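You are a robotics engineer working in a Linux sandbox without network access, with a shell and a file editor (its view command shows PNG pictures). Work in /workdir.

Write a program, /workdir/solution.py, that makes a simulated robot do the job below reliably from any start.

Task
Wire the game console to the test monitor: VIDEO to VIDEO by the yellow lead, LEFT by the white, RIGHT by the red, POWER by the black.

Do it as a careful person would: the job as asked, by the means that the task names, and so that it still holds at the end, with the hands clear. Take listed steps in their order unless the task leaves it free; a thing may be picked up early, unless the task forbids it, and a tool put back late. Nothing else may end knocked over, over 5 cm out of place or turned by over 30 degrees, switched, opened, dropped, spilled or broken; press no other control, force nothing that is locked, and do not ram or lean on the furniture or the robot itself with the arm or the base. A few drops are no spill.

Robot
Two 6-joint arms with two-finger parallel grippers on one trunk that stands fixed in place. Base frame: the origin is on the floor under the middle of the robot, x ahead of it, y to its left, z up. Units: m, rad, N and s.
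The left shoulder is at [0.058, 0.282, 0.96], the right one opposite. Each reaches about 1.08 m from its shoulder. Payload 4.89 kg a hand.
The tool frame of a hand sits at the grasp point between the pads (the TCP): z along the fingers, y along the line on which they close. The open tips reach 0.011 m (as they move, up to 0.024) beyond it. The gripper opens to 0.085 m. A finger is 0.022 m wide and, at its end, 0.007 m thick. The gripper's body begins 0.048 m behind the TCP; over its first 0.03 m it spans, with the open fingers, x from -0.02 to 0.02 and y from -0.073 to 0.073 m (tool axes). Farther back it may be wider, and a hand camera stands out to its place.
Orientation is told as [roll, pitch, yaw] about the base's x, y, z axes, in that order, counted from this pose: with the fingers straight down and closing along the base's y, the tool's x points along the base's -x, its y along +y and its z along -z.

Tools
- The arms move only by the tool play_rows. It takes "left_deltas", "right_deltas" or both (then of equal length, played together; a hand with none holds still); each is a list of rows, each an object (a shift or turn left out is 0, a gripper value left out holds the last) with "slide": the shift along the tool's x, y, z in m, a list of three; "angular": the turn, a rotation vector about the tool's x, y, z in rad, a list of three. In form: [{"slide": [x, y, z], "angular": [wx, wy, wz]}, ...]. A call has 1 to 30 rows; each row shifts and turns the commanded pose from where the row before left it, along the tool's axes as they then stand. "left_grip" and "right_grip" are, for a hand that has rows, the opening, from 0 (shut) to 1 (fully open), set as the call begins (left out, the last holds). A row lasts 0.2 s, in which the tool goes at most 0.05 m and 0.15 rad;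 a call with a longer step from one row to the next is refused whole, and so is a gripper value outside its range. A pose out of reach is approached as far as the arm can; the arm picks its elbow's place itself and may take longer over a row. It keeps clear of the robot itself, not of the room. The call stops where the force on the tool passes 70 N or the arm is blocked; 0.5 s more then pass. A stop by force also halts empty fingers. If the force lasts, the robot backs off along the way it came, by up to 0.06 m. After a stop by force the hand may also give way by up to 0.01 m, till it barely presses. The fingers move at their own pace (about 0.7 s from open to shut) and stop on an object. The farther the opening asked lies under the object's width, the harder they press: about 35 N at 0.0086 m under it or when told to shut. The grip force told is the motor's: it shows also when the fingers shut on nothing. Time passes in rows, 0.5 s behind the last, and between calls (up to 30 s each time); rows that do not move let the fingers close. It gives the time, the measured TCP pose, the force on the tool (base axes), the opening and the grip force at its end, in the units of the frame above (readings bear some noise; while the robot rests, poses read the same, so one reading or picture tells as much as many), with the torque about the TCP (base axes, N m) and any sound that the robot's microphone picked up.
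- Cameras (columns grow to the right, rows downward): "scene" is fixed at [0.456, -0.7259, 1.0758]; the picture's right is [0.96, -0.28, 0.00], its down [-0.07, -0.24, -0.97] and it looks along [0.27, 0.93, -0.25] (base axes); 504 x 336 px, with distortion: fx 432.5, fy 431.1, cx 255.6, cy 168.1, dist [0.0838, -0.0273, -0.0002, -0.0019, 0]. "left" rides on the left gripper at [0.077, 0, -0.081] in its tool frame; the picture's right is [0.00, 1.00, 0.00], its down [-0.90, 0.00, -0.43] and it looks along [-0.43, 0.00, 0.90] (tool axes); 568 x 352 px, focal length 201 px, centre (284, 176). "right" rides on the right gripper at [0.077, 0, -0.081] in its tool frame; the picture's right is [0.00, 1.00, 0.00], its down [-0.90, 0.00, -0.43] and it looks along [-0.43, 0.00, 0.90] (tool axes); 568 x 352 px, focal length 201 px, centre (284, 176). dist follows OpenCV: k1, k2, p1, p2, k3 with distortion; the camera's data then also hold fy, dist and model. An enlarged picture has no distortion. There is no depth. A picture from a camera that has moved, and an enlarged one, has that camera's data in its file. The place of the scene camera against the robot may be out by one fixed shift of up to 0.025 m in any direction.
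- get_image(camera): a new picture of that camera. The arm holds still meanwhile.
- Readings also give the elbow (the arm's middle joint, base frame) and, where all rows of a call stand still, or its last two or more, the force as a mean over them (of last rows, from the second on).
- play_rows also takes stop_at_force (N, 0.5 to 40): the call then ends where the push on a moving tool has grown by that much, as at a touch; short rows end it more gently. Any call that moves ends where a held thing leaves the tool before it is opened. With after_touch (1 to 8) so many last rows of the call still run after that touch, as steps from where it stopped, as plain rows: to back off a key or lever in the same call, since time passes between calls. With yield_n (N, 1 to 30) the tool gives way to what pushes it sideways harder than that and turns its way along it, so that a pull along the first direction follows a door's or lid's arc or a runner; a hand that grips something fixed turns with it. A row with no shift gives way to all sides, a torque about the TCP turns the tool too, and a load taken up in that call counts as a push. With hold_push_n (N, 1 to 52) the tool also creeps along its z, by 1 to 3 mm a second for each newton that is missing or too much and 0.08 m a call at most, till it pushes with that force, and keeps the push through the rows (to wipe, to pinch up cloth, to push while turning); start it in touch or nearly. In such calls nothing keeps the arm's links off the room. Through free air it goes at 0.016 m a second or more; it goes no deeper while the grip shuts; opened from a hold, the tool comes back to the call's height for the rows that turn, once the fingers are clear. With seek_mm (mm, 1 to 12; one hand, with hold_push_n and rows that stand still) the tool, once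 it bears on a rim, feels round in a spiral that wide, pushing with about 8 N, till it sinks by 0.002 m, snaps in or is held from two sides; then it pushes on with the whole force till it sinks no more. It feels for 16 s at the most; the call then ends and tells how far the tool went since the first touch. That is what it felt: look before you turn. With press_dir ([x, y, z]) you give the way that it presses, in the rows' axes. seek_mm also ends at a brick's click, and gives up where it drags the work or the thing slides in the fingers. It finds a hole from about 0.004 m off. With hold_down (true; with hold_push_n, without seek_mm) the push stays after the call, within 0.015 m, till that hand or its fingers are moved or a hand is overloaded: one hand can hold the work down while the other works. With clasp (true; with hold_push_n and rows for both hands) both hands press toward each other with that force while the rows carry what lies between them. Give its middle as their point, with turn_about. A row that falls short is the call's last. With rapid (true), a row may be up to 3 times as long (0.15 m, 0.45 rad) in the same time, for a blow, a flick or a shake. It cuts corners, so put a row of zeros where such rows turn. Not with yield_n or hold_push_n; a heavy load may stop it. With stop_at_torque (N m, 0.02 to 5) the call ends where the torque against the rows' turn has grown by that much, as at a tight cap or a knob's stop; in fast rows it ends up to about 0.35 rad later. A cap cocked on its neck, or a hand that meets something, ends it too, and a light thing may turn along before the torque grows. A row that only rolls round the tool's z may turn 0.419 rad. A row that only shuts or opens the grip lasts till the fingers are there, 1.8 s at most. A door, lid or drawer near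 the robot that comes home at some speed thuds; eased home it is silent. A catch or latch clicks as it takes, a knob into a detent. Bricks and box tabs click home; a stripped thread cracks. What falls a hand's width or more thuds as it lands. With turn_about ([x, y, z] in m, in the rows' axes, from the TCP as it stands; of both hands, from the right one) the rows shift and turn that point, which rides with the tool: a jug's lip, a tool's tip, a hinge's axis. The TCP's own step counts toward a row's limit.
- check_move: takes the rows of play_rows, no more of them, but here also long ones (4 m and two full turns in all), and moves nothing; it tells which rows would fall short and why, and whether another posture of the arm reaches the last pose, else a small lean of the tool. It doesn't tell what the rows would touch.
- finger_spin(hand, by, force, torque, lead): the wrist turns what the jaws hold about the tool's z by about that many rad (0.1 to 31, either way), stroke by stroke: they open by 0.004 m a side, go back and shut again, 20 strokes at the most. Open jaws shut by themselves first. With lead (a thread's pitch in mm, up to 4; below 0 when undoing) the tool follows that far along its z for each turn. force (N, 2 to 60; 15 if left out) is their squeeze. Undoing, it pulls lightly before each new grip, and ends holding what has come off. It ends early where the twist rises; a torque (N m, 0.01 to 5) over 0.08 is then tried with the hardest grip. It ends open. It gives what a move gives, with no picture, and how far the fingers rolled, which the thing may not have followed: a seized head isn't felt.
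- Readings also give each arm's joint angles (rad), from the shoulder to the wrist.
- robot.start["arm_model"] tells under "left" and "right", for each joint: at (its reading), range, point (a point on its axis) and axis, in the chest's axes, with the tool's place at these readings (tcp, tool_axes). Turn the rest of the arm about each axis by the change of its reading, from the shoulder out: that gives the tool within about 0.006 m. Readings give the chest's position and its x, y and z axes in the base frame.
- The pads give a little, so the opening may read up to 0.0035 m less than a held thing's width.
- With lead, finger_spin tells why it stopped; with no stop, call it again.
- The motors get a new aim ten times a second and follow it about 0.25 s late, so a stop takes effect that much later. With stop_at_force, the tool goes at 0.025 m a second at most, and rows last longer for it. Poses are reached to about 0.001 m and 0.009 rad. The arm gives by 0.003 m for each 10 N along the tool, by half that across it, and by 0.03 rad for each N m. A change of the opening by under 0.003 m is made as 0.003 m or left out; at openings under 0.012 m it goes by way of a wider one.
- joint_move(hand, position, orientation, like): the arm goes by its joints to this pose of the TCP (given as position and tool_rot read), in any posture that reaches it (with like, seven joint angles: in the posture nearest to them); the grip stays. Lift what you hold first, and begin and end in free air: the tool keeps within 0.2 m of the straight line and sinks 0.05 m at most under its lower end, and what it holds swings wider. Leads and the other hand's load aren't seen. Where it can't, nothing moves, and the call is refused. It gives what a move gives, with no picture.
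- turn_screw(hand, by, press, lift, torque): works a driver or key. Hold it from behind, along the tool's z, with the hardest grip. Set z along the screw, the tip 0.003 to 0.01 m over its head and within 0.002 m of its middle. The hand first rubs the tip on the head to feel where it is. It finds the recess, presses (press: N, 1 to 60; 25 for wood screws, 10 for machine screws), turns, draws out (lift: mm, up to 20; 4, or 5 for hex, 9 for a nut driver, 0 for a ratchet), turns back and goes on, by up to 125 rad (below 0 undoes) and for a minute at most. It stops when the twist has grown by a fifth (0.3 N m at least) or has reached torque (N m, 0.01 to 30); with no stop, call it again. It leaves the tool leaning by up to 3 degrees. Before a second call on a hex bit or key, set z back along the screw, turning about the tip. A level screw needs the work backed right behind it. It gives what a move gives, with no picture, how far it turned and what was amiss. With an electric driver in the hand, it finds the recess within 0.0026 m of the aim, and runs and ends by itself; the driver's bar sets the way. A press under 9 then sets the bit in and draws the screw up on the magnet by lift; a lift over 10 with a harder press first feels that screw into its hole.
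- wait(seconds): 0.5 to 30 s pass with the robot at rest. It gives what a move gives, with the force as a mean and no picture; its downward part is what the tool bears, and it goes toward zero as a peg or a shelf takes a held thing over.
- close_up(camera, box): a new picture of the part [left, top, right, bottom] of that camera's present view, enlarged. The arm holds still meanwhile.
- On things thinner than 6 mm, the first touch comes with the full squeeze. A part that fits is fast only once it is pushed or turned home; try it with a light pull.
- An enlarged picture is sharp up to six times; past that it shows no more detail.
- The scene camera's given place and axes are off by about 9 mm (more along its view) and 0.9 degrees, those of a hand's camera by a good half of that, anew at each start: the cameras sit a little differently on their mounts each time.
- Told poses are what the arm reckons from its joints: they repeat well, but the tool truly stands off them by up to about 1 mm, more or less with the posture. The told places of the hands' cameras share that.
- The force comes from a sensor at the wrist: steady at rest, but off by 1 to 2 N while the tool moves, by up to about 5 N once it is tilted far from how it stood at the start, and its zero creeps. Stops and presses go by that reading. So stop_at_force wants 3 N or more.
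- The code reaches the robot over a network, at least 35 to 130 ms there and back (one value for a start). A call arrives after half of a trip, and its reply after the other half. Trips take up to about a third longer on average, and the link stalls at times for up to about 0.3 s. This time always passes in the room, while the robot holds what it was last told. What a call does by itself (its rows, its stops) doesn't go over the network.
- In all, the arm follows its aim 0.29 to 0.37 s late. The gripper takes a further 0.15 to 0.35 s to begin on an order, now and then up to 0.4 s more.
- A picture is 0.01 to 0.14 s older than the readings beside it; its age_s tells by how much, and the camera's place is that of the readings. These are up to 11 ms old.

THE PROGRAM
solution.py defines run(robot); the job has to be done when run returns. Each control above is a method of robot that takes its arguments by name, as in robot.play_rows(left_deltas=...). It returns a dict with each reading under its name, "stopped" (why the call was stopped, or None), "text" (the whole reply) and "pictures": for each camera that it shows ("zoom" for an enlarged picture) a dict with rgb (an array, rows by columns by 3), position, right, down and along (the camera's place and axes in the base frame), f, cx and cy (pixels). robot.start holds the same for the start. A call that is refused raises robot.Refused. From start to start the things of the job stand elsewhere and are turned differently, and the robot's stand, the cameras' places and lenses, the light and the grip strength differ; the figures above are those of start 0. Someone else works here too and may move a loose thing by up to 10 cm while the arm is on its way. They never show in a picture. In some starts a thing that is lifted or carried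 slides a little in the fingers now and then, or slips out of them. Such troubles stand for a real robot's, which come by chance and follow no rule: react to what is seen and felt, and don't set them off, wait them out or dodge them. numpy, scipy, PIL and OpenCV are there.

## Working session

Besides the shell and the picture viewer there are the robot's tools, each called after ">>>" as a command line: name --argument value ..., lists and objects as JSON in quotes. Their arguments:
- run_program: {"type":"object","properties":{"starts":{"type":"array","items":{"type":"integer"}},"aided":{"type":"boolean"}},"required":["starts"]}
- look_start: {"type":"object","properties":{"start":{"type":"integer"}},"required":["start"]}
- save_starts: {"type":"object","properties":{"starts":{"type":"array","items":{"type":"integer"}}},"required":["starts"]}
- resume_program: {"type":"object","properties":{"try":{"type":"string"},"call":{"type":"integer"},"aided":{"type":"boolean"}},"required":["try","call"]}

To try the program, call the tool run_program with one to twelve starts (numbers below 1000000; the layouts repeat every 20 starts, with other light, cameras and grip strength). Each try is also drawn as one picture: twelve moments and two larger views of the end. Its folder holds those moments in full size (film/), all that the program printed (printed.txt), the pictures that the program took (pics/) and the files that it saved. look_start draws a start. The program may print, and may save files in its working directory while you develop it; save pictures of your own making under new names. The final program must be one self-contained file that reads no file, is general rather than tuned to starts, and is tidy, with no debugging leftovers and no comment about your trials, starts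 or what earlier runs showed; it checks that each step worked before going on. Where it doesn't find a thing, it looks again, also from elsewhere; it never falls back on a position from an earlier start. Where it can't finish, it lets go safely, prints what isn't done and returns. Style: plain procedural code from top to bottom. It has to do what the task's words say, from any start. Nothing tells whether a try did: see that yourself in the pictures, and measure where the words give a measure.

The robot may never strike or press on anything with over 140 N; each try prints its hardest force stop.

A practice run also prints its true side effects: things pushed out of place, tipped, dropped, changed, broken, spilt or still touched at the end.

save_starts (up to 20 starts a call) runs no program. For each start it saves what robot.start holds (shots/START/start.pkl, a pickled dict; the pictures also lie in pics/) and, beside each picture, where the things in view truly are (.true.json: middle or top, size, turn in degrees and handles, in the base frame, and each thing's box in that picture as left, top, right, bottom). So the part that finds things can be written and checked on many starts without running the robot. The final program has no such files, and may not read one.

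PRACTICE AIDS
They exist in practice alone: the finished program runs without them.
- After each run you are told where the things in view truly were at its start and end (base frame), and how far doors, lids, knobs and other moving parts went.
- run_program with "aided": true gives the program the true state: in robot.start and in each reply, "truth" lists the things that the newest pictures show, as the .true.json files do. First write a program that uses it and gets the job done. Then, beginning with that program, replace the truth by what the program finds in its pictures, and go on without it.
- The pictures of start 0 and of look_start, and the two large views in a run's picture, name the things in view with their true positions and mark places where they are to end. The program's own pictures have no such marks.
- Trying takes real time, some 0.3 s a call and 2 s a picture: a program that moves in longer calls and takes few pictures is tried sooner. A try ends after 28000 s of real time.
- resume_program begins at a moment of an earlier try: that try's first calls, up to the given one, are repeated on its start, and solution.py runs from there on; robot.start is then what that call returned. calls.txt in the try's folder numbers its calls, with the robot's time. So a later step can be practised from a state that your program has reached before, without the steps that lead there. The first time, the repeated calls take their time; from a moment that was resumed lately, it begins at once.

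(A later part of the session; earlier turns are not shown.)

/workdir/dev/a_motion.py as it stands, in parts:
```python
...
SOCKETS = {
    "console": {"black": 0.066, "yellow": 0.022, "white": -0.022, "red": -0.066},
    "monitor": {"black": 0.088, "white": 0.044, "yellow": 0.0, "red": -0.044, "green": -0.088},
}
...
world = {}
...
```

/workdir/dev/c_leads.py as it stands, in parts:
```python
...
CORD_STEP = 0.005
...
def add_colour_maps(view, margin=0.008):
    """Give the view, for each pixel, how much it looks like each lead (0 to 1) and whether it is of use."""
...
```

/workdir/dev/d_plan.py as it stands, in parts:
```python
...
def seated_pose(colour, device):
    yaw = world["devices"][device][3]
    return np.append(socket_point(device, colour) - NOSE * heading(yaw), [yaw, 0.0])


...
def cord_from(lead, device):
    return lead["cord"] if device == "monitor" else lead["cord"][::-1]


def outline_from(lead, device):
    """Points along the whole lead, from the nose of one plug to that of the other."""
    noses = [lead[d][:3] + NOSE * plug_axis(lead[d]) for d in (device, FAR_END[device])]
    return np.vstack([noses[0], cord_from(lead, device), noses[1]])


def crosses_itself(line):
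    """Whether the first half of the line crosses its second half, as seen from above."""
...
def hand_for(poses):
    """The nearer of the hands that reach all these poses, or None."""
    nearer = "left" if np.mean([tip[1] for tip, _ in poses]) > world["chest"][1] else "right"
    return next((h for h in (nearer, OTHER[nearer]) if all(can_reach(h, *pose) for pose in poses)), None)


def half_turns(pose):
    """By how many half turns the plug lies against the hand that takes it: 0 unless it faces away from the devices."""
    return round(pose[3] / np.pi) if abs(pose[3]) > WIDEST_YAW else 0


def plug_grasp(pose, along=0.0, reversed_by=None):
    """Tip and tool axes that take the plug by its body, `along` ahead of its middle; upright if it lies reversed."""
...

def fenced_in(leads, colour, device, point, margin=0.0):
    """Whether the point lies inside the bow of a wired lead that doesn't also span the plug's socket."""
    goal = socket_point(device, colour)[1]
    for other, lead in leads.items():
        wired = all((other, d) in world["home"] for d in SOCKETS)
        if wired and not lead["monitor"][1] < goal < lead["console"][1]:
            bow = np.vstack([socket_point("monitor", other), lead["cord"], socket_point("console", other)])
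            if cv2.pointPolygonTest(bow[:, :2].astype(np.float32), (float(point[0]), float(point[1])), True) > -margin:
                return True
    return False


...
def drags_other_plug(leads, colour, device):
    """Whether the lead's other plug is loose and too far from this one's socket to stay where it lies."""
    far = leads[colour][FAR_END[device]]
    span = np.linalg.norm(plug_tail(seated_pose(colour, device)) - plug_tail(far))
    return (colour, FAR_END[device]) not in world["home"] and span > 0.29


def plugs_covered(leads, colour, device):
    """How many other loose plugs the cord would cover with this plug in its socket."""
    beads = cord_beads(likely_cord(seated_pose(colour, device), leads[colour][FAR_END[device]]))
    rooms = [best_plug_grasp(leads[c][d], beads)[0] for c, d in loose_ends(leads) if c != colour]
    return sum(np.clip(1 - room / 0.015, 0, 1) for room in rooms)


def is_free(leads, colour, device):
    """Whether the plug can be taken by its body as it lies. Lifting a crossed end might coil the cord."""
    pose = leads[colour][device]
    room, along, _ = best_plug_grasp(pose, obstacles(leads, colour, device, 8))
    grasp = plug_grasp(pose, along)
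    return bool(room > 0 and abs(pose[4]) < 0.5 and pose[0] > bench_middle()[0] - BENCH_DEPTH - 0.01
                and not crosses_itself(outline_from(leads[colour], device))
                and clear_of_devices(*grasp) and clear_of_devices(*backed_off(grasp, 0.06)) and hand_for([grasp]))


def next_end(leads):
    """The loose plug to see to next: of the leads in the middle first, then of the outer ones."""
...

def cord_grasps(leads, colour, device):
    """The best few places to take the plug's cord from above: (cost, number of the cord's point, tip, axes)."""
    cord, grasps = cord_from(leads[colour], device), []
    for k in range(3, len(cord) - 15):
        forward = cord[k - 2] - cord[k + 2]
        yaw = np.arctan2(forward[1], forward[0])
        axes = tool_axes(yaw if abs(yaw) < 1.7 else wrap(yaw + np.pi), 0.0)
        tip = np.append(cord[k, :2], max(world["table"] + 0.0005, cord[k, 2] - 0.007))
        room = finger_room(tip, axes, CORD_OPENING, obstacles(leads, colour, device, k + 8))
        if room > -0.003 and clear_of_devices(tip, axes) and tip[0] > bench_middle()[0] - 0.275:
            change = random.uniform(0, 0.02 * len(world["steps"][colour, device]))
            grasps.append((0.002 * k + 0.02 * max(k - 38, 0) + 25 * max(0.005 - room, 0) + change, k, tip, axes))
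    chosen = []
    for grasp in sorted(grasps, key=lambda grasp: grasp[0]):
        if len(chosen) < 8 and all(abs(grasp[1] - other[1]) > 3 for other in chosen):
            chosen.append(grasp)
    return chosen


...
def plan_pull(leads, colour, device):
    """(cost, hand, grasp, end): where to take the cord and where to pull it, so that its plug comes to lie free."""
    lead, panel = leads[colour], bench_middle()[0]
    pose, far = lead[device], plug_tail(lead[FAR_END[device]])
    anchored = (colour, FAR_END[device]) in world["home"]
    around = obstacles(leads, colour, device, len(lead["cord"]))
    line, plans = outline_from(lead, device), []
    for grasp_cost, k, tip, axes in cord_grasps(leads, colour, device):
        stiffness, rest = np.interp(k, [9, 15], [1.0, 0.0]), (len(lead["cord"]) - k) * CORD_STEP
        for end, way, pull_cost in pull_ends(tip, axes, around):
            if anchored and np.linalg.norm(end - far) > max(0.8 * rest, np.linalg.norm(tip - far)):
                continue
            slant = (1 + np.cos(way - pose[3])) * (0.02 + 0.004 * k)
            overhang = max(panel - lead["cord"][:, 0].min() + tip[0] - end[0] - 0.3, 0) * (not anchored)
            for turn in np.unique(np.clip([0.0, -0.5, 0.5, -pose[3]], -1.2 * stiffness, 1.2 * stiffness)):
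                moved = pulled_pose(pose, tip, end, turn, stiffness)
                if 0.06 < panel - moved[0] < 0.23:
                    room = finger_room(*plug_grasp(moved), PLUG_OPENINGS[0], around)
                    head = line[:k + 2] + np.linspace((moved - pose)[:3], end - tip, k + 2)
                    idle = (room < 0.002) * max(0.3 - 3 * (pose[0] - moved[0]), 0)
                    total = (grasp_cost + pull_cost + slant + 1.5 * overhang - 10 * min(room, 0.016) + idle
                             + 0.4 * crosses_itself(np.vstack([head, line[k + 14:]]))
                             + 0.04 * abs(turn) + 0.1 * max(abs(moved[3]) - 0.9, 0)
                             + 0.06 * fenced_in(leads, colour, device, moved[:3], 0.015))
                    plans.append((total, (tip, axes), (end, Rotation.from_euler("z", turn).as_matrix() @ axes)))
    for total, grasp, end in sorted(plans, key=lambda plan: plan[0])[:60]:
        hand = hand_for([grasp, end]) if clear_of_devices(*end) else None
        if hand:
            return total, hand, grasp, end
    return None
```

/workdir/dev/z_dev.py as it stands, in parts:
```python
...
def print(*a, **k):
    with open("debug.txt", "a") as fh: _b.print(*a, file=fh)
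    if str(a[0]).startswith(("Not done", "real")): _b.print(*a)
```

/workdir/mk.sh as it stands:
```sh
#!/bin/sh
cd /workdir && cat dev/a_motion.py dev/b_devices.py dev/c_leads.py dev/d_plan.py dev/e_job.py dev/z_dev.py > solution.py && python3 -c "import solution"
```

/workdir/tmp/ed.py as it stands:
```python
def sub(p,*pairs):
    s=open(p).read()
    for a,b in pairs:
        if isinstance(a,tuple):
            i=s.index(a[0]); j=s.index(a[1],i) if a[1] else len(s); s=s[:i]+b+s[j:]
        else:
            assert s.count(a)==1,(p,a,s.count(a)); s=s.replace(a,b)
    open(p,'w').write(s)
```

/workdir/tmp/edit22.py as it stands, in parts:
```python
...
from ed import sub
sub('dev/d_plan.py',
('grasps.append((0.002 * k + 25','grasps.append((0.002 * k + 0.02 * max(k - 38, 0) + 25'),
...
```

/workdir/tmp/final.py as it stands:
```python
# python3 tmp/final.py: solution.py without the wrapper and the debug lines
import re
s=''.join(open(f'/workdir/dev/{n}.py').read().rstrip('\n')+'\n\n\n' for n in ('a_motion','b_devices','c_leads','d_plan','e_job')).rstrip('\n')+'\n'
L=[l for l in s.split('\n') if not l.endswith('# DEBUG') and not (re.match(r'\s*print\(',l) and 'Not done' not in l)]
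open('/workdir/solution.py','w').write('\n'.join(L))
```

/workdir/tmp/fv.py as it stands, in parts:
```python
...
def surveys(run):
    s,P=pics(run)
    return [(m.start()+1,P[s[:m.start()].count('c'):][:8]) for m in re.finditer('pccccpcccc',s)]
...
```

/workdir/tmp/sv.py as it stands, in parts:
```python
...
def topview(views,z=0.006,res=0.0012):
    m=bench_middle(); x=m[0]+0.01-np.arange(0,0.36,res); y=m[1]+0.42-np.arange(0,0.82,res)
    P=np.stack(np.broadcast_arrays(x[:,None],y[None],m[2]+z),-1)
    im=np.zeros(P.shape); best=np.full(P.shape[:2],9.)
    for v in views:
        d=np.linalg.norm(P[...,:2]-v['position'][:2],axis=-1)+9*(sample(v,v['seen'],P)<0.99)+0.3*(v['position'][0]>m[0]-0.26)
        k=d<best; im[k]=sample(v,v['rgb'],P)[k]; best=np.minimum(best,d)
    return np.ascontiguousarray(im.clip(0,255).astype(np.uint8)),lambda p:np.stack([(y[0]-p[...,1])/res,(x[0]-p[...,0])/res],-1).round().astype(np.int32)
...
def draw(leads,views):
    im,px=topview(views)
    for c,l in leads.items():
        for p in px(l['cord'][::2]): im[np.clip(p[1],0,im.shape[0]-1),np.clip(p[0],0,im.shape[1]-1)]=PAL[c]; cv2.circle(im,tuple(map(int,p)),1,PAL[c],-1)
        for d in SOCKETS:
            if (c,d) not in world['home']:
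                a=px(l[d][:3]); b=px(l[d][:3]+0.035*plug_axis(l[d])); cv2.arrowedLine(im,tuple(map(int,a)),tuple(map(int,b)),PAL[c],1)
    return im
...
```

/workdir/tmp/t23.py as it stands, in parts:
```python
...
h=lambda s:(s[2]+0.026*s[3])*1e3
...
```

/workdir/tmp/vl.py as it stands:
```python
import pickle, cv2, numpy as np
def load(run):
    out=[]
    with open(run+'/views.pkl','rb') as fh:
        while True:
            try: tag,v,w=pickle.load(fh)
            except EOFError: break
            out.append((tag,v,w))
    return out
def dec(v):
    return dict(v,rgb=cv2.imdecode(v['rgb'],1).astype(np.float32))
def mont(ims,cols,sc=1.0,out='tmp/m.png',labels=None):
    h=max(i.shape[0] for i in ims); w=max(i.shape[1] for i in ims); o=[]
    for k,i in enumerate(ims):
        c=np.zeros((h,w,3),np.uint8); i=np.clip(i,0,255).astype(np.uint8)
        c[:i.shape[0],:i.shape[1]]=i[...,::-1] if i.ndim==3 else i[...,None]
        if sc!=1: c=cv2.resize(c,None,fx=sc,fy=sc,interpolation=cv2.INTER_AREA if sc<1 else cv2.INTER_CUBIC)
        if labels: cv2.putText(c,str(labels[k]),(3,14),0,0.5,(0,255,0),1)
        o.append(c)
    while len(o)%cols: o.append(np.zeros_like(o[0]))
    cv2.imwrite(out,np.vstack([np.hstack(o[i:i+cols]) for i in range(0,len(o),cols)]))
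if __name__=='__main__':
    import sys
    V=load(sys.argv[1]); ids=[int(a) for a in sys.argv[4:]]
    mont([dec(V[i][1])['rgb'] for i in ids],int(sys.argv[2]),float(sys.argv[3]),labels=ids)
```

View /workdir/tmp/m.png

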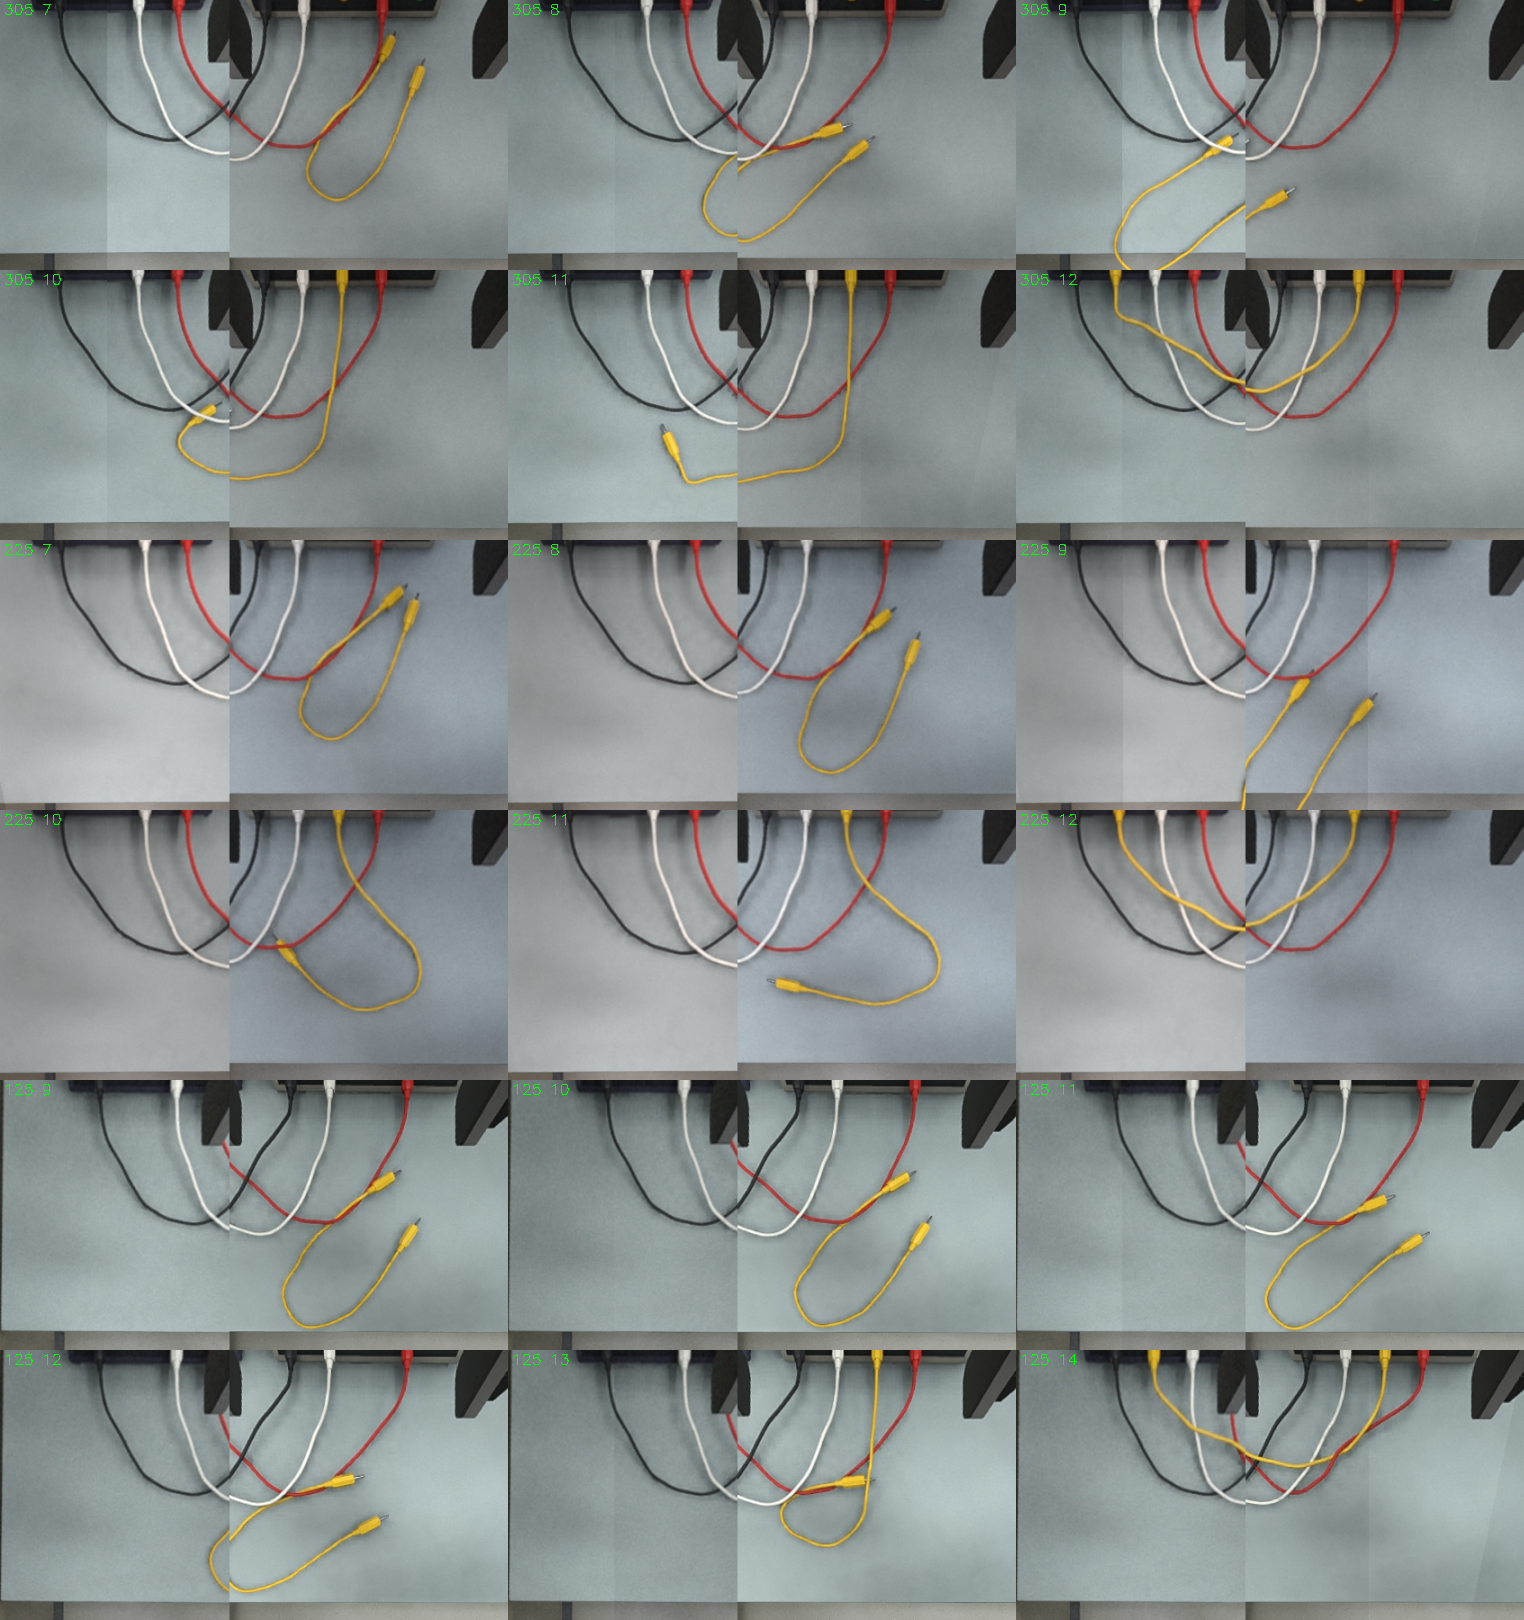

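```bash
cd /workdir
cat > tmp/t21.py <<'E'
import sys,glob; sys.path.insert(0,'tmp')
from sv import *
import copy
def hook(leads,colour,device):
    wired=[l["cord"] for o,l in leads.items() if all((o,d) in world["home"] for d in SOCKETS)]
    cord=cord_from(leads[colour],device)
    if not wired: return []
    d=np.linalg.norm(cord[:,None,:2]-np.vstack(wired)[:,:2],axis=2).min(1)
    return np.flatnonzero(d<0.006).tolist()
out=[]
for run in sorted(sum((glob.glob(a) for a in sys.argv[1:]),[])):
    if run.endswith('202'): continue
    V=load(run); S=surveys(V)
    for k,ids in enumerate(S[:-1]):
        tag,_,w=V[ids[-1]+1]
        if 'leads' not in w or tag.startswith(('survey','seat')): continue
        world.clear(); world.update(copy.deepcopy(w)); leads=w['leads']
        end=next_end(leads)
        if end is None: continue
        pose=leads[end[0]][end[1]]
        nr=bool(half_turns(pose)) or hand_for([plug_grasp(pose),plug_grasp(seated_pose(*end))]) is None
        dr=drags_other_plug(leads,*end); h=hook(leads,*end)
        nxt=V[ids[-1]+2][0].split('/')[0]
        act='pull' if tag.startswith('pull') else 'direct' if nxt=='plug_in' else 'relay'
        out.append((run[5:],k,end,act,nr,dr,h))
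        if h and (nr or dr): print(run[5:],k,end,act,'reach' if nr else '','drag' if dr else '',h[0],h[-1],len(h))
from collections import Counter
print(Counter((o[3],bool(o[6])) for o in out))
pickle.dump(out,open('tmp/hooks.pkl','wb'))
E
python3 tmp/t21.py 'runs/01[348]_*'
```

```text
013_start111 9 ('yellow', 'console') pull  drag 19 21 3
013_start111 10 ('yellow', 'console') pull  drag 2 9 8
013_start111 11 ('yellow', 'console') pull  drag 0 3 4
013_start125 8 ('yellow', 'console') pull  drag 17 34 16
013_start125 9 ('yellow', 'console') pull  drag 0 13 14
013_start125 10 ('yellow', 'console') pull  drag 0 13 14
013_start125 11 ('yellow', 'console') pull  drag 0 9 10
013_start126 8 ('yellow', 'console') pull  drag 26 28 3
013_start126 9 ('yellow', 'console') pull  drag 2 6 5
013_start126 10 ('yellow', 'console') pull  drag 1 5 5
013_start126 11 ('yellow', 'console') pull  drag 0 2 3
013_start126 12 ('yellow', 'console') relay  drag 1 3 3
014_start204 5 ('white', 'monitor') relay  drag 13 16 4
014_start216 4 ('white', 'monitor') pull  drag 4 21 8
014_start225 7 ('yellow', 'console') pull  drag 6 22 12
014_start225 8 ('yellow', 'console') pull  drag 0 15 16
014_start226 8 ('yellow', 'console') pull  drag 25 27 3
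018_start305 7 ('yellow', 'console') pull  drag 0 25 22
018_start305 8 ('yellow', 'console') pull  drag 0 19 17
018_start306 8 ('yellow', 'console') pull  drag 25 27 3
018_start308 12 ('yellow', 'console') pull  drag 3 6 4
018_start308 13 ('yellow', 'console') pull  drag 2 6 5
Counter({('direct', False): 148, ('direct', True): 90, ('pull', True): 45, ('relay', False): 45, ('pull', False): 27, ('relay', True): 14})
```

```bash
cd /workdir && cp -r dev keep/dev020 && python3 - <<'E'
import sys,re; sys.path.insert(0,'tmp')
from ed import sub
sub('dev/d_plan.py',
('''def fenced_in(''','''def is_wired(colour):
    return all((colour, device) in world["home"] for device in SOCKETS)


def fenced_in('''),
('''        wired = all((other, d) in world["home"] for d in SOCKETS)
        if wired and not''','''        if is_wired(other) and not'''),
('''def plugs_covered(''','''def hook_on_cord(leads, colour, device):
    """The number of the cord's point where it may be hooked round a wired cord, or 0 if that does no harm.

    It does harm where the plug has to be laid down on its way: the cord between hook and plug would then coil.
    """
    pose, cord = leads[colour][device], cord_from(leads[colour], device)[:42, None, :2]
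    hook = max((k for other in leads if is_wired(other) for k in range(8, len(cord))
                if np.linalg.norm(leads[other]["cord"][:, :2] - cord[k], axis=1).min() < 0.006), default=0)
    grasps = [plug_grasp(pose), plug_grasp(seated_pose(colour, device))]
    return hook if hook and (half_turns(pose) or drags_other_plug(leads, colour, device) or not hand_for(grasps)) else 0


def plugs_covered('''),
('[:42, None, :2]','[:42, :2]'),
('''Lifting a crossed end might coil the cord."""''','''A crossed or hooked cord might coil."""'''),
('''                and not crosses_itself(outline_from(leads[colour], device))
''','''                and not crosses_itself(outline_from(leads[colour], device)) and not hook_on_cord(leads, colour, device)
'''),
('''def cord_grasps(leads, colour, device):
    """The best few places to take the plug's cord from above: (cost, number of the cord's point, tip, axes)."""''',
'''def cord_grasps(leads, colour, device, first):
    """The best few places to take the plug's cord, from its point `first` on: (cost, point's number, tip, axes)."""'''),
('for k in range(3, len(cord) - 15):','for k in range(first, len(cord) - 15):'),
('''    line, plans = outline_from(lead, device), []
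    for grasp_cost, k, tip, axes in cord_grasps(leads, colour, device):
''','''    line, hook, plans = outline_from(lead, device), hook_on_cord(leads, colour, device), []
    grasps = cord_grasps(leads, colour, device, hook + 3) or cord_grasps(leads, colour, device, 3)
    for grasp_cost, k, tip, axes in grasps:
'''),
('''            overhang = max(''','''            drawn = np.linalg.norm(end - line[hook + 1]) - np.linalg.norm(tip - line[hook + 1])
            unhooked = min(drawn, hook * CORD_STEP + 0.05) * (0 < hook < k)
            overhang = max('''),
('''                             + 0.4 * crosses_itself(np.vstack([head, line[k + 14:]]))
''','''                             + 0.4 * crosses_itself(np.vstack([head, line[k + 14:]])) - 4 * unhooked
'''))
E
cat > tmp/t22.py <<'E'
# old (cyan) and new (green) pull plans at logged surveys: RUN:k:colour:device
import sys; sys.path.insert(0,'tmp')
from sv import *
import sv,copy
ims=[];lab=[];cache={}
for a in sys.argv[1:]:
    run,k=a.split(':'); k=int(k)
    V=cache.get(run) or load('runs/'+run); cache={run:V}; ids=surveys(V)[k]
    w=V[ids[-1]+1][2]; world.clear(); world.update(copy.deepcopy(w)); leads=w['leads']
    views=[add_colour_maps(dec(V[i][1])) for i in ids]
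    real=sv.hook_on_cord; sv.hook_on_cord=lambda *a:0; end=next_end(leads); old=plan_pull(leads,*end); sv.hook_on_cord=real
    new=plan_pull(leads,*end); im=draw(leads,views); _,px=topview(views)
    for p,c in ((old,(0,255,255)),(new,(0,120,0))):
        if p: cv2.arrowedLine(im,tuple(map(int,px(p[2][0]))),tuple(map(int,px(p[3][0]))),c,2 if p is old else 1,tipLength=0.1)
    print(a,end,next_end(leads),hook_on_cord(leads,*end),new and round(new[0],2))
    ims.append(im[:,100:610]); lab.append(a)
mont(ims,3,labels=lab)
E
python3 tmp/t22.py 013_start111:9 013_start125:8 013_start125:9 013_start126:8 014_start204:5 014_start216:4 014_start225:7 014_start225:8 014_start226:8 018_start305:7 018_start305:8 018_start306:8
```

```text
013_start111:9 ('yellow', 'console') ('yellow', 'console') 21 -0.16
013_start125:8 ('yellow', 'console') ('yellow', 'console') 34 -0.13
013_start125:9 ('yellow', 'console') ('yellow', 'console') 13 -0.29
013_start126:8 ('yellow', 'console') ('yellow', 'console') 28 -0.2
014_start204:5 ('white', 'monitor') ('yellow', 'console') 16 -0.3
014_start216:4 ('white', 'monitor') ('white', 'monitor') 21 -0.17
014_start225:7 ('yellow', 'console') ('yellow', 'console') 22 -0.14
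014_start225:8 ('yellow', 'console') ('yellow', 'console') 15 -0.27
014_start226:8 ('yellow', 'console') ('yellow', 'console') 27 -0.18
018_start305:7 ('yellow', 'console') ('yellow', 'console') 25 -0.14
018_start305:8 ('yellow', 'console') ('yellow', 'console') 19 -0.24
018_start306:8 ('yellow', 'console') ('yellow', 'console') 27 -0.21
```

View /workdir/tmp/m.png

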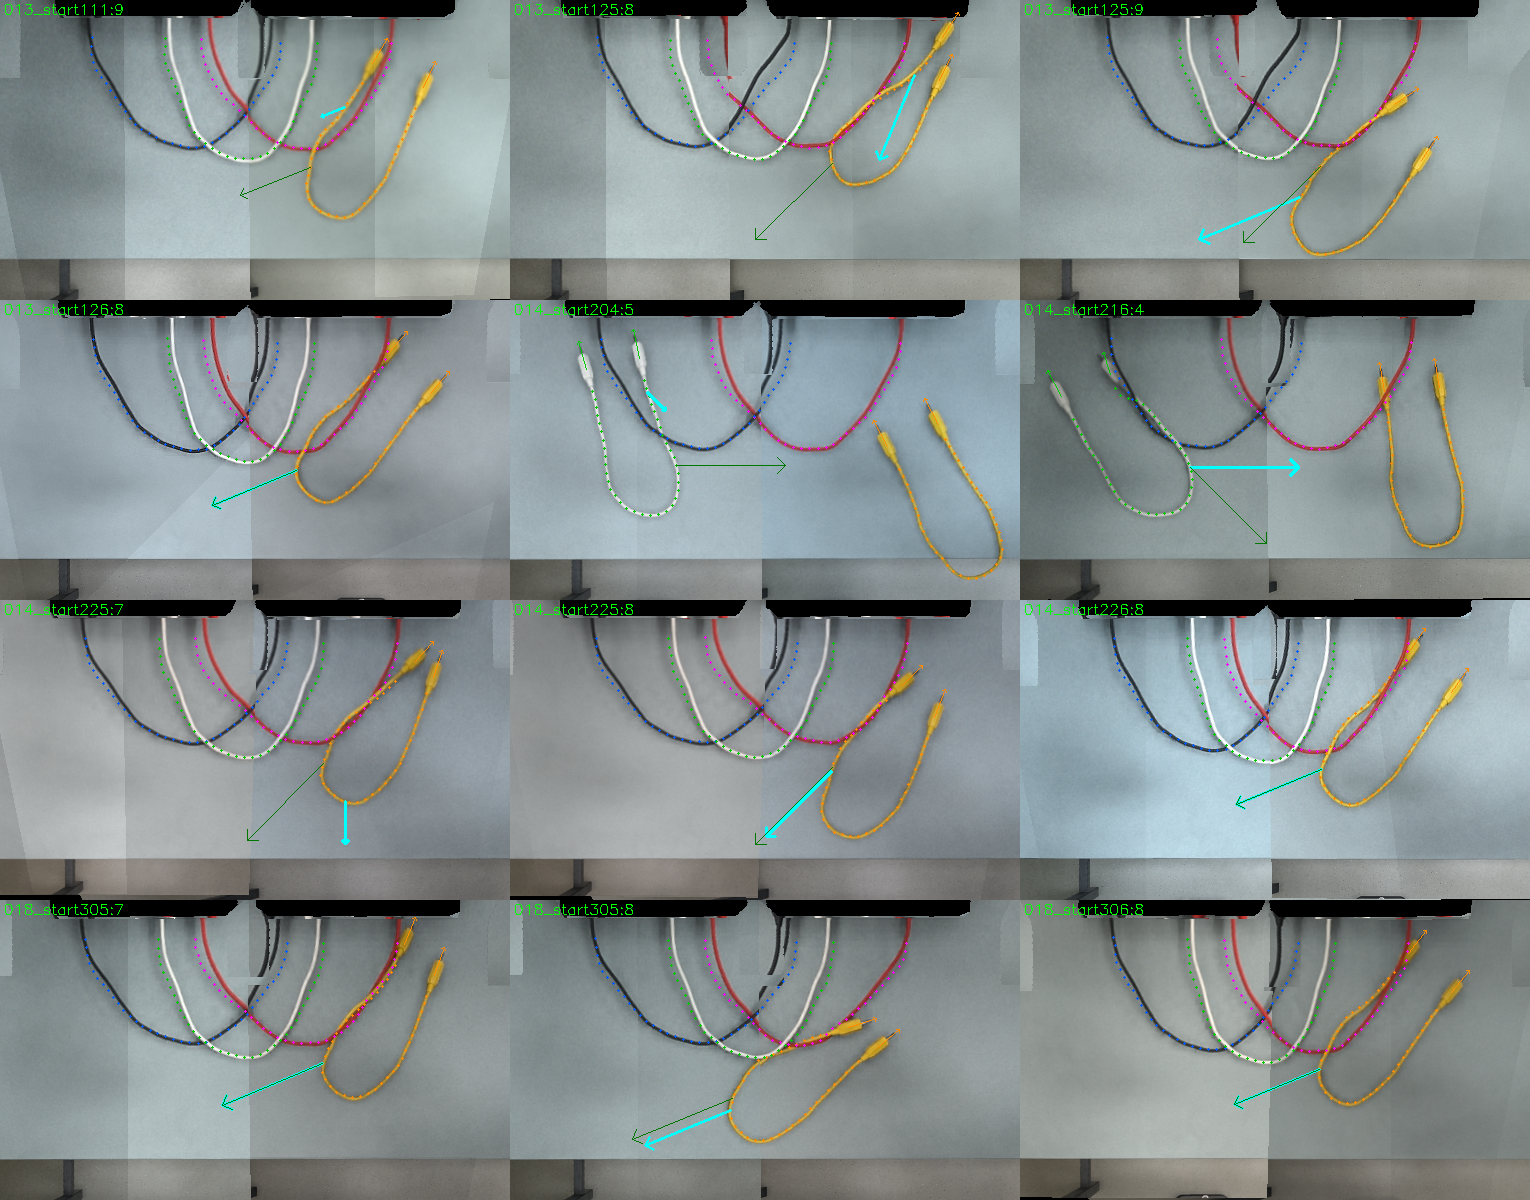

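```bash
cd /workdir; ./mk.sh
```

```text
(no output)
```

>>> run_program --starts '[425,445,444,446,451,456]'

```text
start 425: the program ran to its end; ended at 667 s after 416 calls; force stops 0; side effects: none; picture: runs/022_start425/film.png
truly, at the start (base frame, m): white lead middle [0.559, 0.269, 0.743]; white plug middle [0.681, 0.279, 0.746], turned -101.0 degrees; white plug middle [0.663, 0.215, 0.746], turned -101.0 degrees; black lead middle [0.536, 0.126, 0.743]; black plug middle [0.656, 0.133, 0.746], turned -102.0 degrees; black plug middle [0.637, 0.069, 0.746], turned -102.0 degrees; red lead middle [0.538, -0.079, 0.744]; red plug middle [0.654, -0.031, 0.746], turned -80.0 degrees; red plug middle [0.651, -0.094, 0.746], turned -80.0 degrees; yellow lead middle [0.561, -0.164, 0.744]; yellow plug middle [0.675, -0.158, 0.746], turned -106.0 degrees; yellow plug middle [0.67, -0.221, 0.746], turned -102.0 degrees; test monitor middle [0.815, -0.135, 0.847], turned -90.0 degrees; game console middle [0.802, 0.126, 0.772], turned -87.0 degrees; blue arcade button middle [0.597, 0.494, 0.755], turned -90.0 degrees; yellow arcade button middle [0.535, 0.494, 0.755], turned -90.0 degrees
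truly, at the end (base frame, m): white lead middle [0.633, 0.006, 0.756]; white plug middle [0.739, 0.105, 0.774], turned -90.0 degrees; white plug middle [0.739, -0.091, 0.774], turned -90.0 degrees; black lead middle [0.64, 0.073, 0.756]; black plug middle [0.737, 0.192, 0.774], turned -88.0 degrees; black plug middle [0.736, -0.047, 0.774], turned -91.0 degrees; red lead middle [0.64, -0.058, 0.757]; red plug middle [0.739, 0.061, 0.774], turned -90.0 degrees; red plug middle [0.739, -0.179, 0.774], turned -91.0 degrees; yellow lead middle [0.654, 0.004, 0.764]; yellow plug middle [0.739, 0.149, 0.774], turned -90.0 degrees; yellow plug middle [0.738, -0.135, 0.774], turned -90.0 degrees; test monitor middle [0.815, -0.135, 0.847], turned -90.0 degrees; contact rubber middle [0.689, -0.454, 0.756], turned -90.0 degrees; blue arcade button middle [0.597, 0.494, 0.755], turned -90.0 degrees; game console middle [0.816, 0.127, 0.772], turned -90.0 degrees
real 1029 cpu 89

start 445: the program ran to its end; ended at 567 s after 372 calls; force stops 0; side effects: none; picture: runs/022_start445/film.png
truly, at the start (base frame, m): white lead middle [0.559, 0.269, 0.743]; white plug middle [0.681, 0.279, 0.746], turned -101.0 degrees; white plug middle [0.663, 0.215, 0.746], turned -101.0 degrees; black lead middle [0.536, 0.126, 0.743]; black plug middle [0.656, 0.133, 0.746], turned -102.0 degrees; black plug middle [0.637, 0.069, 0.746], turned -102.0 degrees; red lead middle [0.538, -0.079, 0.744]; red plug middle [0.654, -0.031, 0.746], turned -80.0 degrees; red plug middle [0.651, -0.094, 0.746], turned -80.0 degrees; yellow lead middle [0.561, -0.164, 0.744]; yellow plug middle [0.675, -0.158, 0.746], turned -106.0 degrees; yellow plug middle [0.67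, -0.221, 0.746], turned -102.0 degrees; blue arcade button middle [0.597, 0.494, 0.755], turned -90.0 degrees; yellow arcade button middle [0.535, 0.494, 0.755], turned -90.0 degrees; black arcade button middle [0.66, 0.496, 0.755], turned -90.0 degrees; test monitor middle [0.815, -0.135, 0.847], turned -90.0 degrees
truly, at the end (base frame, m): white lead middle [0.633, 0.008, 0.757]; white plug middle [0.739, 0.107, 0.774], turned -90.0 degrees; white plug middle [0.739, -0.091, 0.774], turned -90.0 degrees; black lead middle [0.64, 0.074, 0.757]; black plug middle [0.737, 0.195, 0.774], turned -90.0 degrees; black plug middle [0.736, -0.047, 0.774], turned -90.0 degrees; red lead middle [0.64, -0.058, 0.756]; red plug middle [0.739, 0.063, 0.774], turned -90.0 degrees; red plug middle [0.739, -0.179, 0.774], turned -90.0 degrees; yellow lead middle [0.652, 0.011, 0.764]; yellow plug middle [0.739, 0.151, 0.774], turned -90.0 degrees; yellow plug middle [0.739, -0.135, 0.774], turned -90.0 degrees; test monitor middle [0.815, -0.135, 0.847], turned -90.0 degrees; contact rubber middle [0.689, -0.454, 0.756], turned -90.0 degrees; blue arcade button middle [0.597, 0.494, 0.755], turned -90.0 degrees; game console middle [0.816, 0.129, 0.772], turned -90.0 degrees
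real 916 cpu 75

start 444: the program ran to its end; ended at 592 s after 389 calls; force stops 0; side effects: none; picture: runs/022_start444/film.png
truly, at the start (base frame, m): white lead middle [0.527, 0.087, 0.743]; white plug middle [0.631, 0.149, 0.746], turned -74.0 degrees; white plug middle [0.645, 0.085, 0.746], turned -77.0 degrees; black lead middle [0.494, -0.009, 0.743]; black plug middle [0.607, 0.037, 0.746], turned -85.0 degrees; black plug middle [0.606, -0.03, 0.746], turned -84.0 degrees; red lead middle [0.488, -0.171, 0.743]; red plug middle [0.571, -0.08, 0.746], turned -58.0 degrees; red plug middle [0.601, -0.139, 0.746], turned -58.0 degrees; yellow lead middle [0.449, -0.295, 0.743]; yellow plug middle [0.538, -0.211, 0.746], turned -62.0 degrees; yellow plug middle [0.564, -0.272, 0.746], turned -62.0 degrees; test monitor middle [0.765, -0.185, 0.847], turned -90.0 degrees; contact rubber middle [0.639, -0.504, 0.756], turned -90.0 degrees; pad circuit board middle [0.7, -0.542, 0.758], turned -90.0 degrees; ribbed rest middle [0.67, -0.542, 0.747], turned -90.0 degrees
truly, at the end (base frame, m): white lead middle [0.581, -0.049, 0.758]; white plug middle [0.689, 0.042, 0.774], turned -90.0 degrees; white plug middle [0.689, -0.141, 0.774], turned -90.0 degrees; black lead middle [0.587, 0.016, 0.757]; black plug middle [0.687, 0.13, 0.774], turned -90.0 degrees; black plug middle [0.686, -0.097, 0.774], turned -90.0 degrees; red lead middle [0.588, -0.116, 0.756]; red plug middle [0.689, -0.002, 0.774], turned -90.0 degrees; red plug middle [0.689, -0.229, 0.774], turned -90.0 degrees; yellow lead middle [0.596, -0.051, 0.76]; yellow plug middle [0.689, 0.086, 0.774], turned -89.0 degrees; yellow plug middle [0.688,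 -0.185, 0.774], turned -90.0 degrees; test monitor middle [0.765, -0.185, 0.847], turned -90.0 degrees; contact rubber middle [0.639, -0.504, 0.756], turned -90.0 degrees; blue arcade button middle [0.547, 0.444, 0.755], turned -90.0 degrees; game console middle [0.766, 0.064, 0.772], turned -90.0 degrees
real 922 cpu 85

start 446: the program ran to its end; ended at 622 s after 395 calls; force stops 0; side effects: none; picture: runs/022_start446/film.png
truly, at the start (base frame, m): white lead middle [0.517, 0.327, 0.743]; white plug middle [0.637, 0.302, 0.746], turned -117.0 degrees; white plug middle [0.602, 0.246, 0.746], turned -117.0 degrees; black lead middle [0.49, 0.101, 0.743]; black plug middle [0.599, 0.15, 0.746], turned -81.0 degrees; black plug middle [0.603, 0.084, 0.746], turned -81.0 degrees; red lead middle [0.525, -0.027, 0.743]; red plug middle [0.625, 0.04, 0.746], turned -73.0 degrees; red plug middle [0.644, -0.024, 0.746], turned -71.0 degrees; yellow lead middle [0.525, -0.053, 0.745]; yellow plug middle [0.65, -0.081, 0.746], turned -114.0 degrees; yellow plug middle [0.603, -0.133, 0.746], turned -116.0 degrees; test monitor middle [0.765, -0.035, 0.847], turned -90.0 degrees; game console middle [0.757, 0.209, 0.772], turned -92.0 degrees; black arcade button middle [0.61, 0.596, 0.755], turned -90.0 degrees; blue arcade button middle [0.547, 0.594, 0.755], turned -90.0 degrees
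truly, at the end (base frame, m): white lead middle [0.58, 0.098, 0.757]; white plug middle [0.689, 0.186, 0.774], turned -90.0 degrees; white plug middle [0.689, 0.009, 0.774], turned -90.0 degrees; black lead middle [0.587, 0.163, 0.756]; black plug middle [0.687, 0.274, 0.774], turned -90.0 degrees; black plug middle [0.686, 0.053, 0.774], turned -90.0 degrees; red lead middle [0.586, 0.031, 0.757]; red plug middle [0.689, 0.142, 0.774], turned -90.0 degrees; red plug middle [0.689, -0.079, 0.774], turned -90.0 degrees; yellow lead middle [0.594, 0.097, 0.762]; yellow plug middle [0.689, 0.23, 0.774], turned -90.0 degrees; yellow plug middle [0.688, -0.035, 0.774], turned -90.0 degrees; test monitor middle [0.765, -0.035, 0.847], turned -90.0 degrees; contact rubber middle [0.639, -0.354, 0.756], turned -90.0 degrees; blue arcade button middle [0.547, 0.594, 0.755], turned -90.0 degrees; game console middle [0.766, 0.208, 0.772], turned -90.0 degrees
real 1011 cpu 85

start 451: the program ran to its end; ended at 586 s after 388 calls; force stops 0; side effects: none; picture: runs/022_start451/film.png
truly, at the start (base frame, m): white lead middle [0.662, 0.348, 0.743]; white plug middle [0.783, 0.328, 0.746], turned -114.0 degrees; white plug middle [0.751, 0.271, 0.746], turned -114.0 degrees; black lead middle [0.679, 0.141, 0.743]; black plug middle [0.8, 0.135, 0.746], turned -108.0 degrees; black plug middle [0.773, 0.074, 0.746], turned -108.0 degrees; red lead middle [0.657, -0.004, 0.744]; red plug middle [0.789, 0.031, 0.746], turned -87.0 degrees; red plug middle [0.754, -0.043, 0.746], turned -87.0 degrees; yellow lead middle [0.666, -0.093, 0.744]; yellow plug middle [0.786, -0.109, 0.746], turned -112.0 degrees; yellow plug middle [0.758,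 -0.169, 0.746], turned -113.0 degrees; contact rubber middle [0.789, -0.404, 0.756], turned -90.0 degrees; contact rubber middle [0.789, -0.48, 0.756], turned -90.0 degrees; direction key middle [0.7, -0.51, 0.746], turned -70.0 degrees; test monitor middle [0.915, -0.085, 0.847], turned -90.0 degrees
truly, at the end (base frame, m): white lead middle [0.731, 0.051, 0.757]; white plug middle [0.839, 0.143, 0.774], turned -90.0 degrees; white plug middle [0.839, -0.041, 0.774], turned -90.0 degrees; black lead middle [0.737, 0.116, 0.756]; black plug middle [0.837, 0.231, 0.774], turned -89.0 degrees; black plug middle [0.836, 0.003, 0.774], turned -91.0 degrees; red lead middle [0.738, -0.017, 0.757]; red plug middle [0.839, 0.099, 0.774], turned -90.0 degrees; red plug middle [0.839, -0.129, 0.774], turned -90.0 degrees; yellow lead middle [0.746, 0.052, 0.762]; yellow plug middle [0.839, 0.187, 0.774], turned -90.0 degrees; yellow plug middle [0.838, -0.085, 0.774], turned -90.0 degrees; test monitor middle [0.915, -0.085, 0.847], turned -90.0 degrees; contact rubber middle [0.789, -0.404, 0.756], turned -90.0 degrees; blue arcade button middle [0.697, 0.544, 0.755], turned -90.0 degrees; game console middle [0.916, 0.165, 0.772], turned -90.0 degrees
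real 923 cpu 78

start 456: the program ran to its end; ended at 585 s after 379 calls; force stops 0; side effects: none; picture: runs/022_start456/film.png
truly, at the start (base frame, m): white lead middle [0.61, 0.157, 0.744]; white plug middle [0.698, 0.243, 0.746], turned -62.0 degrees; white plug middle [0.724, 0.183, 0.746], turned -61.0 degrees; black lead middle [0.58, 0.085, 0.743]; black plug middle [0.692, 0.127, 0.747], turned -85.0 degrees; black plug middle [0.694, 0.062, 0.746], turned -85.0 degrees; red lead middle [0.534, -0.002, 0.742]; red plug middle [0.657, -0.008, 0.746], turned -108.0 degrees; red plug middle [0.63, -0.068, 0.746], turned -109.0 degrees; yellow lead middle [0.592, -0.197, 0.743]; yellow plug middle [0.703, -0.146, 0.746], turned -81.0 degrees; yellow plug middle [0.708, -0.212, 0.746], turned -80.0 degrees; test monitor middle [0.865, -0.135, 0.847], turned -90.0 degrees; contact rubber middle [0.739, -0.454, 0.756], turned -90.0 degrees; pad circuit board middle [0.8, -0.492, 0.758], turned -90.0 degrees; ribbed rest middle [0.77, -0.492, 0.747], turned -90.0 degrees
truly, at the end (base frame, m): white lead middle [0.681, 0.0, 0.757]; white plug middle [0.789, 0.094, 0.774], turned -90.0 degrees; white plug middle [0.789, -0.091, 0.774], turned -90.0 degrees; black lead middle [0.688, 0.066, 0.757]; black plug middle [0.787, 0.181, 0.774], turned -89.0 degrees; black plug middle [0.786, -0.047, 0.774], turned -90.0 degrees; red lead middle [0.688, -0.065, 0.756]; red plug middle [0.789, 0.05, 0.774], turned -90.0 degrees; red plug middle [0.788, -0.179, 0.774], turned -91.0 degrees; yellow lead middle [0.697, 0.0, 0.763]; yellow plug middle [0.789, 0.138, 0.774], turned -90.0 degrees; yellow plug middle [0.789, -0.135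, 0.774], turned -90.0 degrees; test monitor middle [0.865, -0.135, 0.847], turned -90.0 degrees; contact rubber middle [0.739, -0.454, 0.756], turned -90.0 degrees; blue arcade button middle [0.647, 0.494, 0.755], turned -90.0 degrees; game console middle [0.866, 0.116, 0.772], turned -90.0 degrees
real 938 cpu 78
```

```bash
cd /workdir && python3 tmp/final.py && python3 -c "import solution" && awk 'length>120' solution.py | wc -l && grep -nE "print|pickle|DEBUG|open\(" solution.py; wc -l solution.py; diff <(cat keep/final_a.py) solution.py; ls runs
```

```text
0
1480:    """Do the job, and print what is left undone, if anything."""
1483:        print("Not done: the sockets of the console and the monitor weren't found, so no lead is wired.")
1491:        print(f"Not done: {trouble}.")
1494:            print(f"Not done: the {colour} lead isn't plugged into the {device}.")
1494 solution.py
988a989,992
> def is_wired(colour):
>     return all((colour, device) in world["home"] for device in SOCKETS)
> 
> 
993,994c997
<         wired = all((other, d) in world["home"] for d in SOCKETS)
<         if wired and not lead["monitor"][1] < goal < lead["console"][1]:
---
>         if is_wired(other) and not lead["monitor"][1] < goal < lead["console"][1]:
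1035a1039,1050
> def hook_on_cord(leads, colour, device):
>     """The number of the cord's point where it may be hooked round a wired cord, or 0 if that does no harm.
> 
>     It does harm where the plug has to be laid down on its way: the cord between hook and plug would then coil.
>     """
>     pose, cord = leads[colour][device], cord_from(leads[colour], device)[:42, :2]
>     hook = max((k for other in leads if is_wired(other) for k in range(8, len(cord))
>                 if np.linalg.norm(leads[other]["cord"][:, :2] - cord[k], axis=1).min() < 0.006), default=0)
>     grasps = [plug_grasp(pose), plug_grasp(seated_pose(colour, device))]
>     return hook if hook and (half_turns(pose) or drags_other_plug(leads, colour, device) or not hand_for(grasps)) else 0
> 
> 
1044c1059
<     """Whether the plug can be taken by its body as it lies. Lifting a crossed end might coil the cord."""
---
>     """Whether the plug can be taken by its body as it lies. A crossed or hooked cord might coil."""
1049c1064
<                 and not crosses_itself(outline_from(leads[colour], device))
---
>                 and not crosses_itself(outline_from(leads[colour], device)) and not hook_on_cord(leads, colour, device)
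1082,1083c1097,1098
< def cord_grasps(leads, colour, device):
<     """The best few places to take the plug's cord from above: (cost, number of the cord's point, tip, axes)."""
---
> def cord_grasps(leads, colour, device, first):
>     """The best few places to take the plug's cord, from its point `first` on: (cost, point's number, tip, axes)."""
1085c1100
<     for k in range(3, len(cord) - 15):
---
>     for k in range(first, len(cord) - 15):
1129,1130c1144,1146
<     line, plans = outline_from(lead, device), []
<     for grasp_cost, k, tip, axes in cord_grasps(leads, colour, device):
---
>     line, hook, plans = outline_from(lead, device), hook_on_cord(leads, colour, device), []
>     grasps = cord_grasps(leads, colour, device, hook + 3) or cord_grasps(leads, colour, device, 3)
>     for grasp_cost, k, tip, axes in grasps:
1135a1152,1153
>             drawn = np.linalg.norm(end - line[hook + 1]) - np.linalg.norm(tip - line[hook + 1])
>             unhooked = min(drawn, hook * CORD_STEP + 0.05) * (0 < hook < k)
1144c1162
<                              + 0.4 * crosses_itself(np.vstack([head, line[k + 14:]]))
---
>                              + 0.4 * crosses_itself(np.vstack([head, line[k + 14:]])) - 4 * unhooked
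002_start0
003_start0
004_start0
005_start0
005_start6
006_start0
006_start6
007_start11
007_start13
007_start16
007_start17
007_start18
007_start3
007_start6
007_start7
008_start3
008_start6
009_start13
009_start16
009_start18
009_start6
010_start101
010_start102
010_start104
010_start105
010_start107
010_start108
010_start109
010_start110
011_start105
012_start105
013_start111
013_start112
013_start114
013_start115
013_start117
013_start119
013_start120
013_start123
013_start125
013_start126
013_start128
013_start130
014_start201
014_start202
014_start204
014_start207
014_start209
014_start213
014_start216
014_start218
014_start220
014_start225
014_start226
014_start228
015_start216
016_start216
017_start216
018_start300
018_start302
018_start303
018_start305
018_start306
018_start308
019_start306
020_start401
020_start404
020_start407
020_start409
020_start410
020_start411
020_start412
020_start413
020_start414
020_start415
020_start416
020_start417
021_start418
021_start419
021_start420
021_start422
021_start423
021_start425
021_start426
021_start428
022_start425
022_start444
022_start445
022_start446
022_start451
022_start456
```

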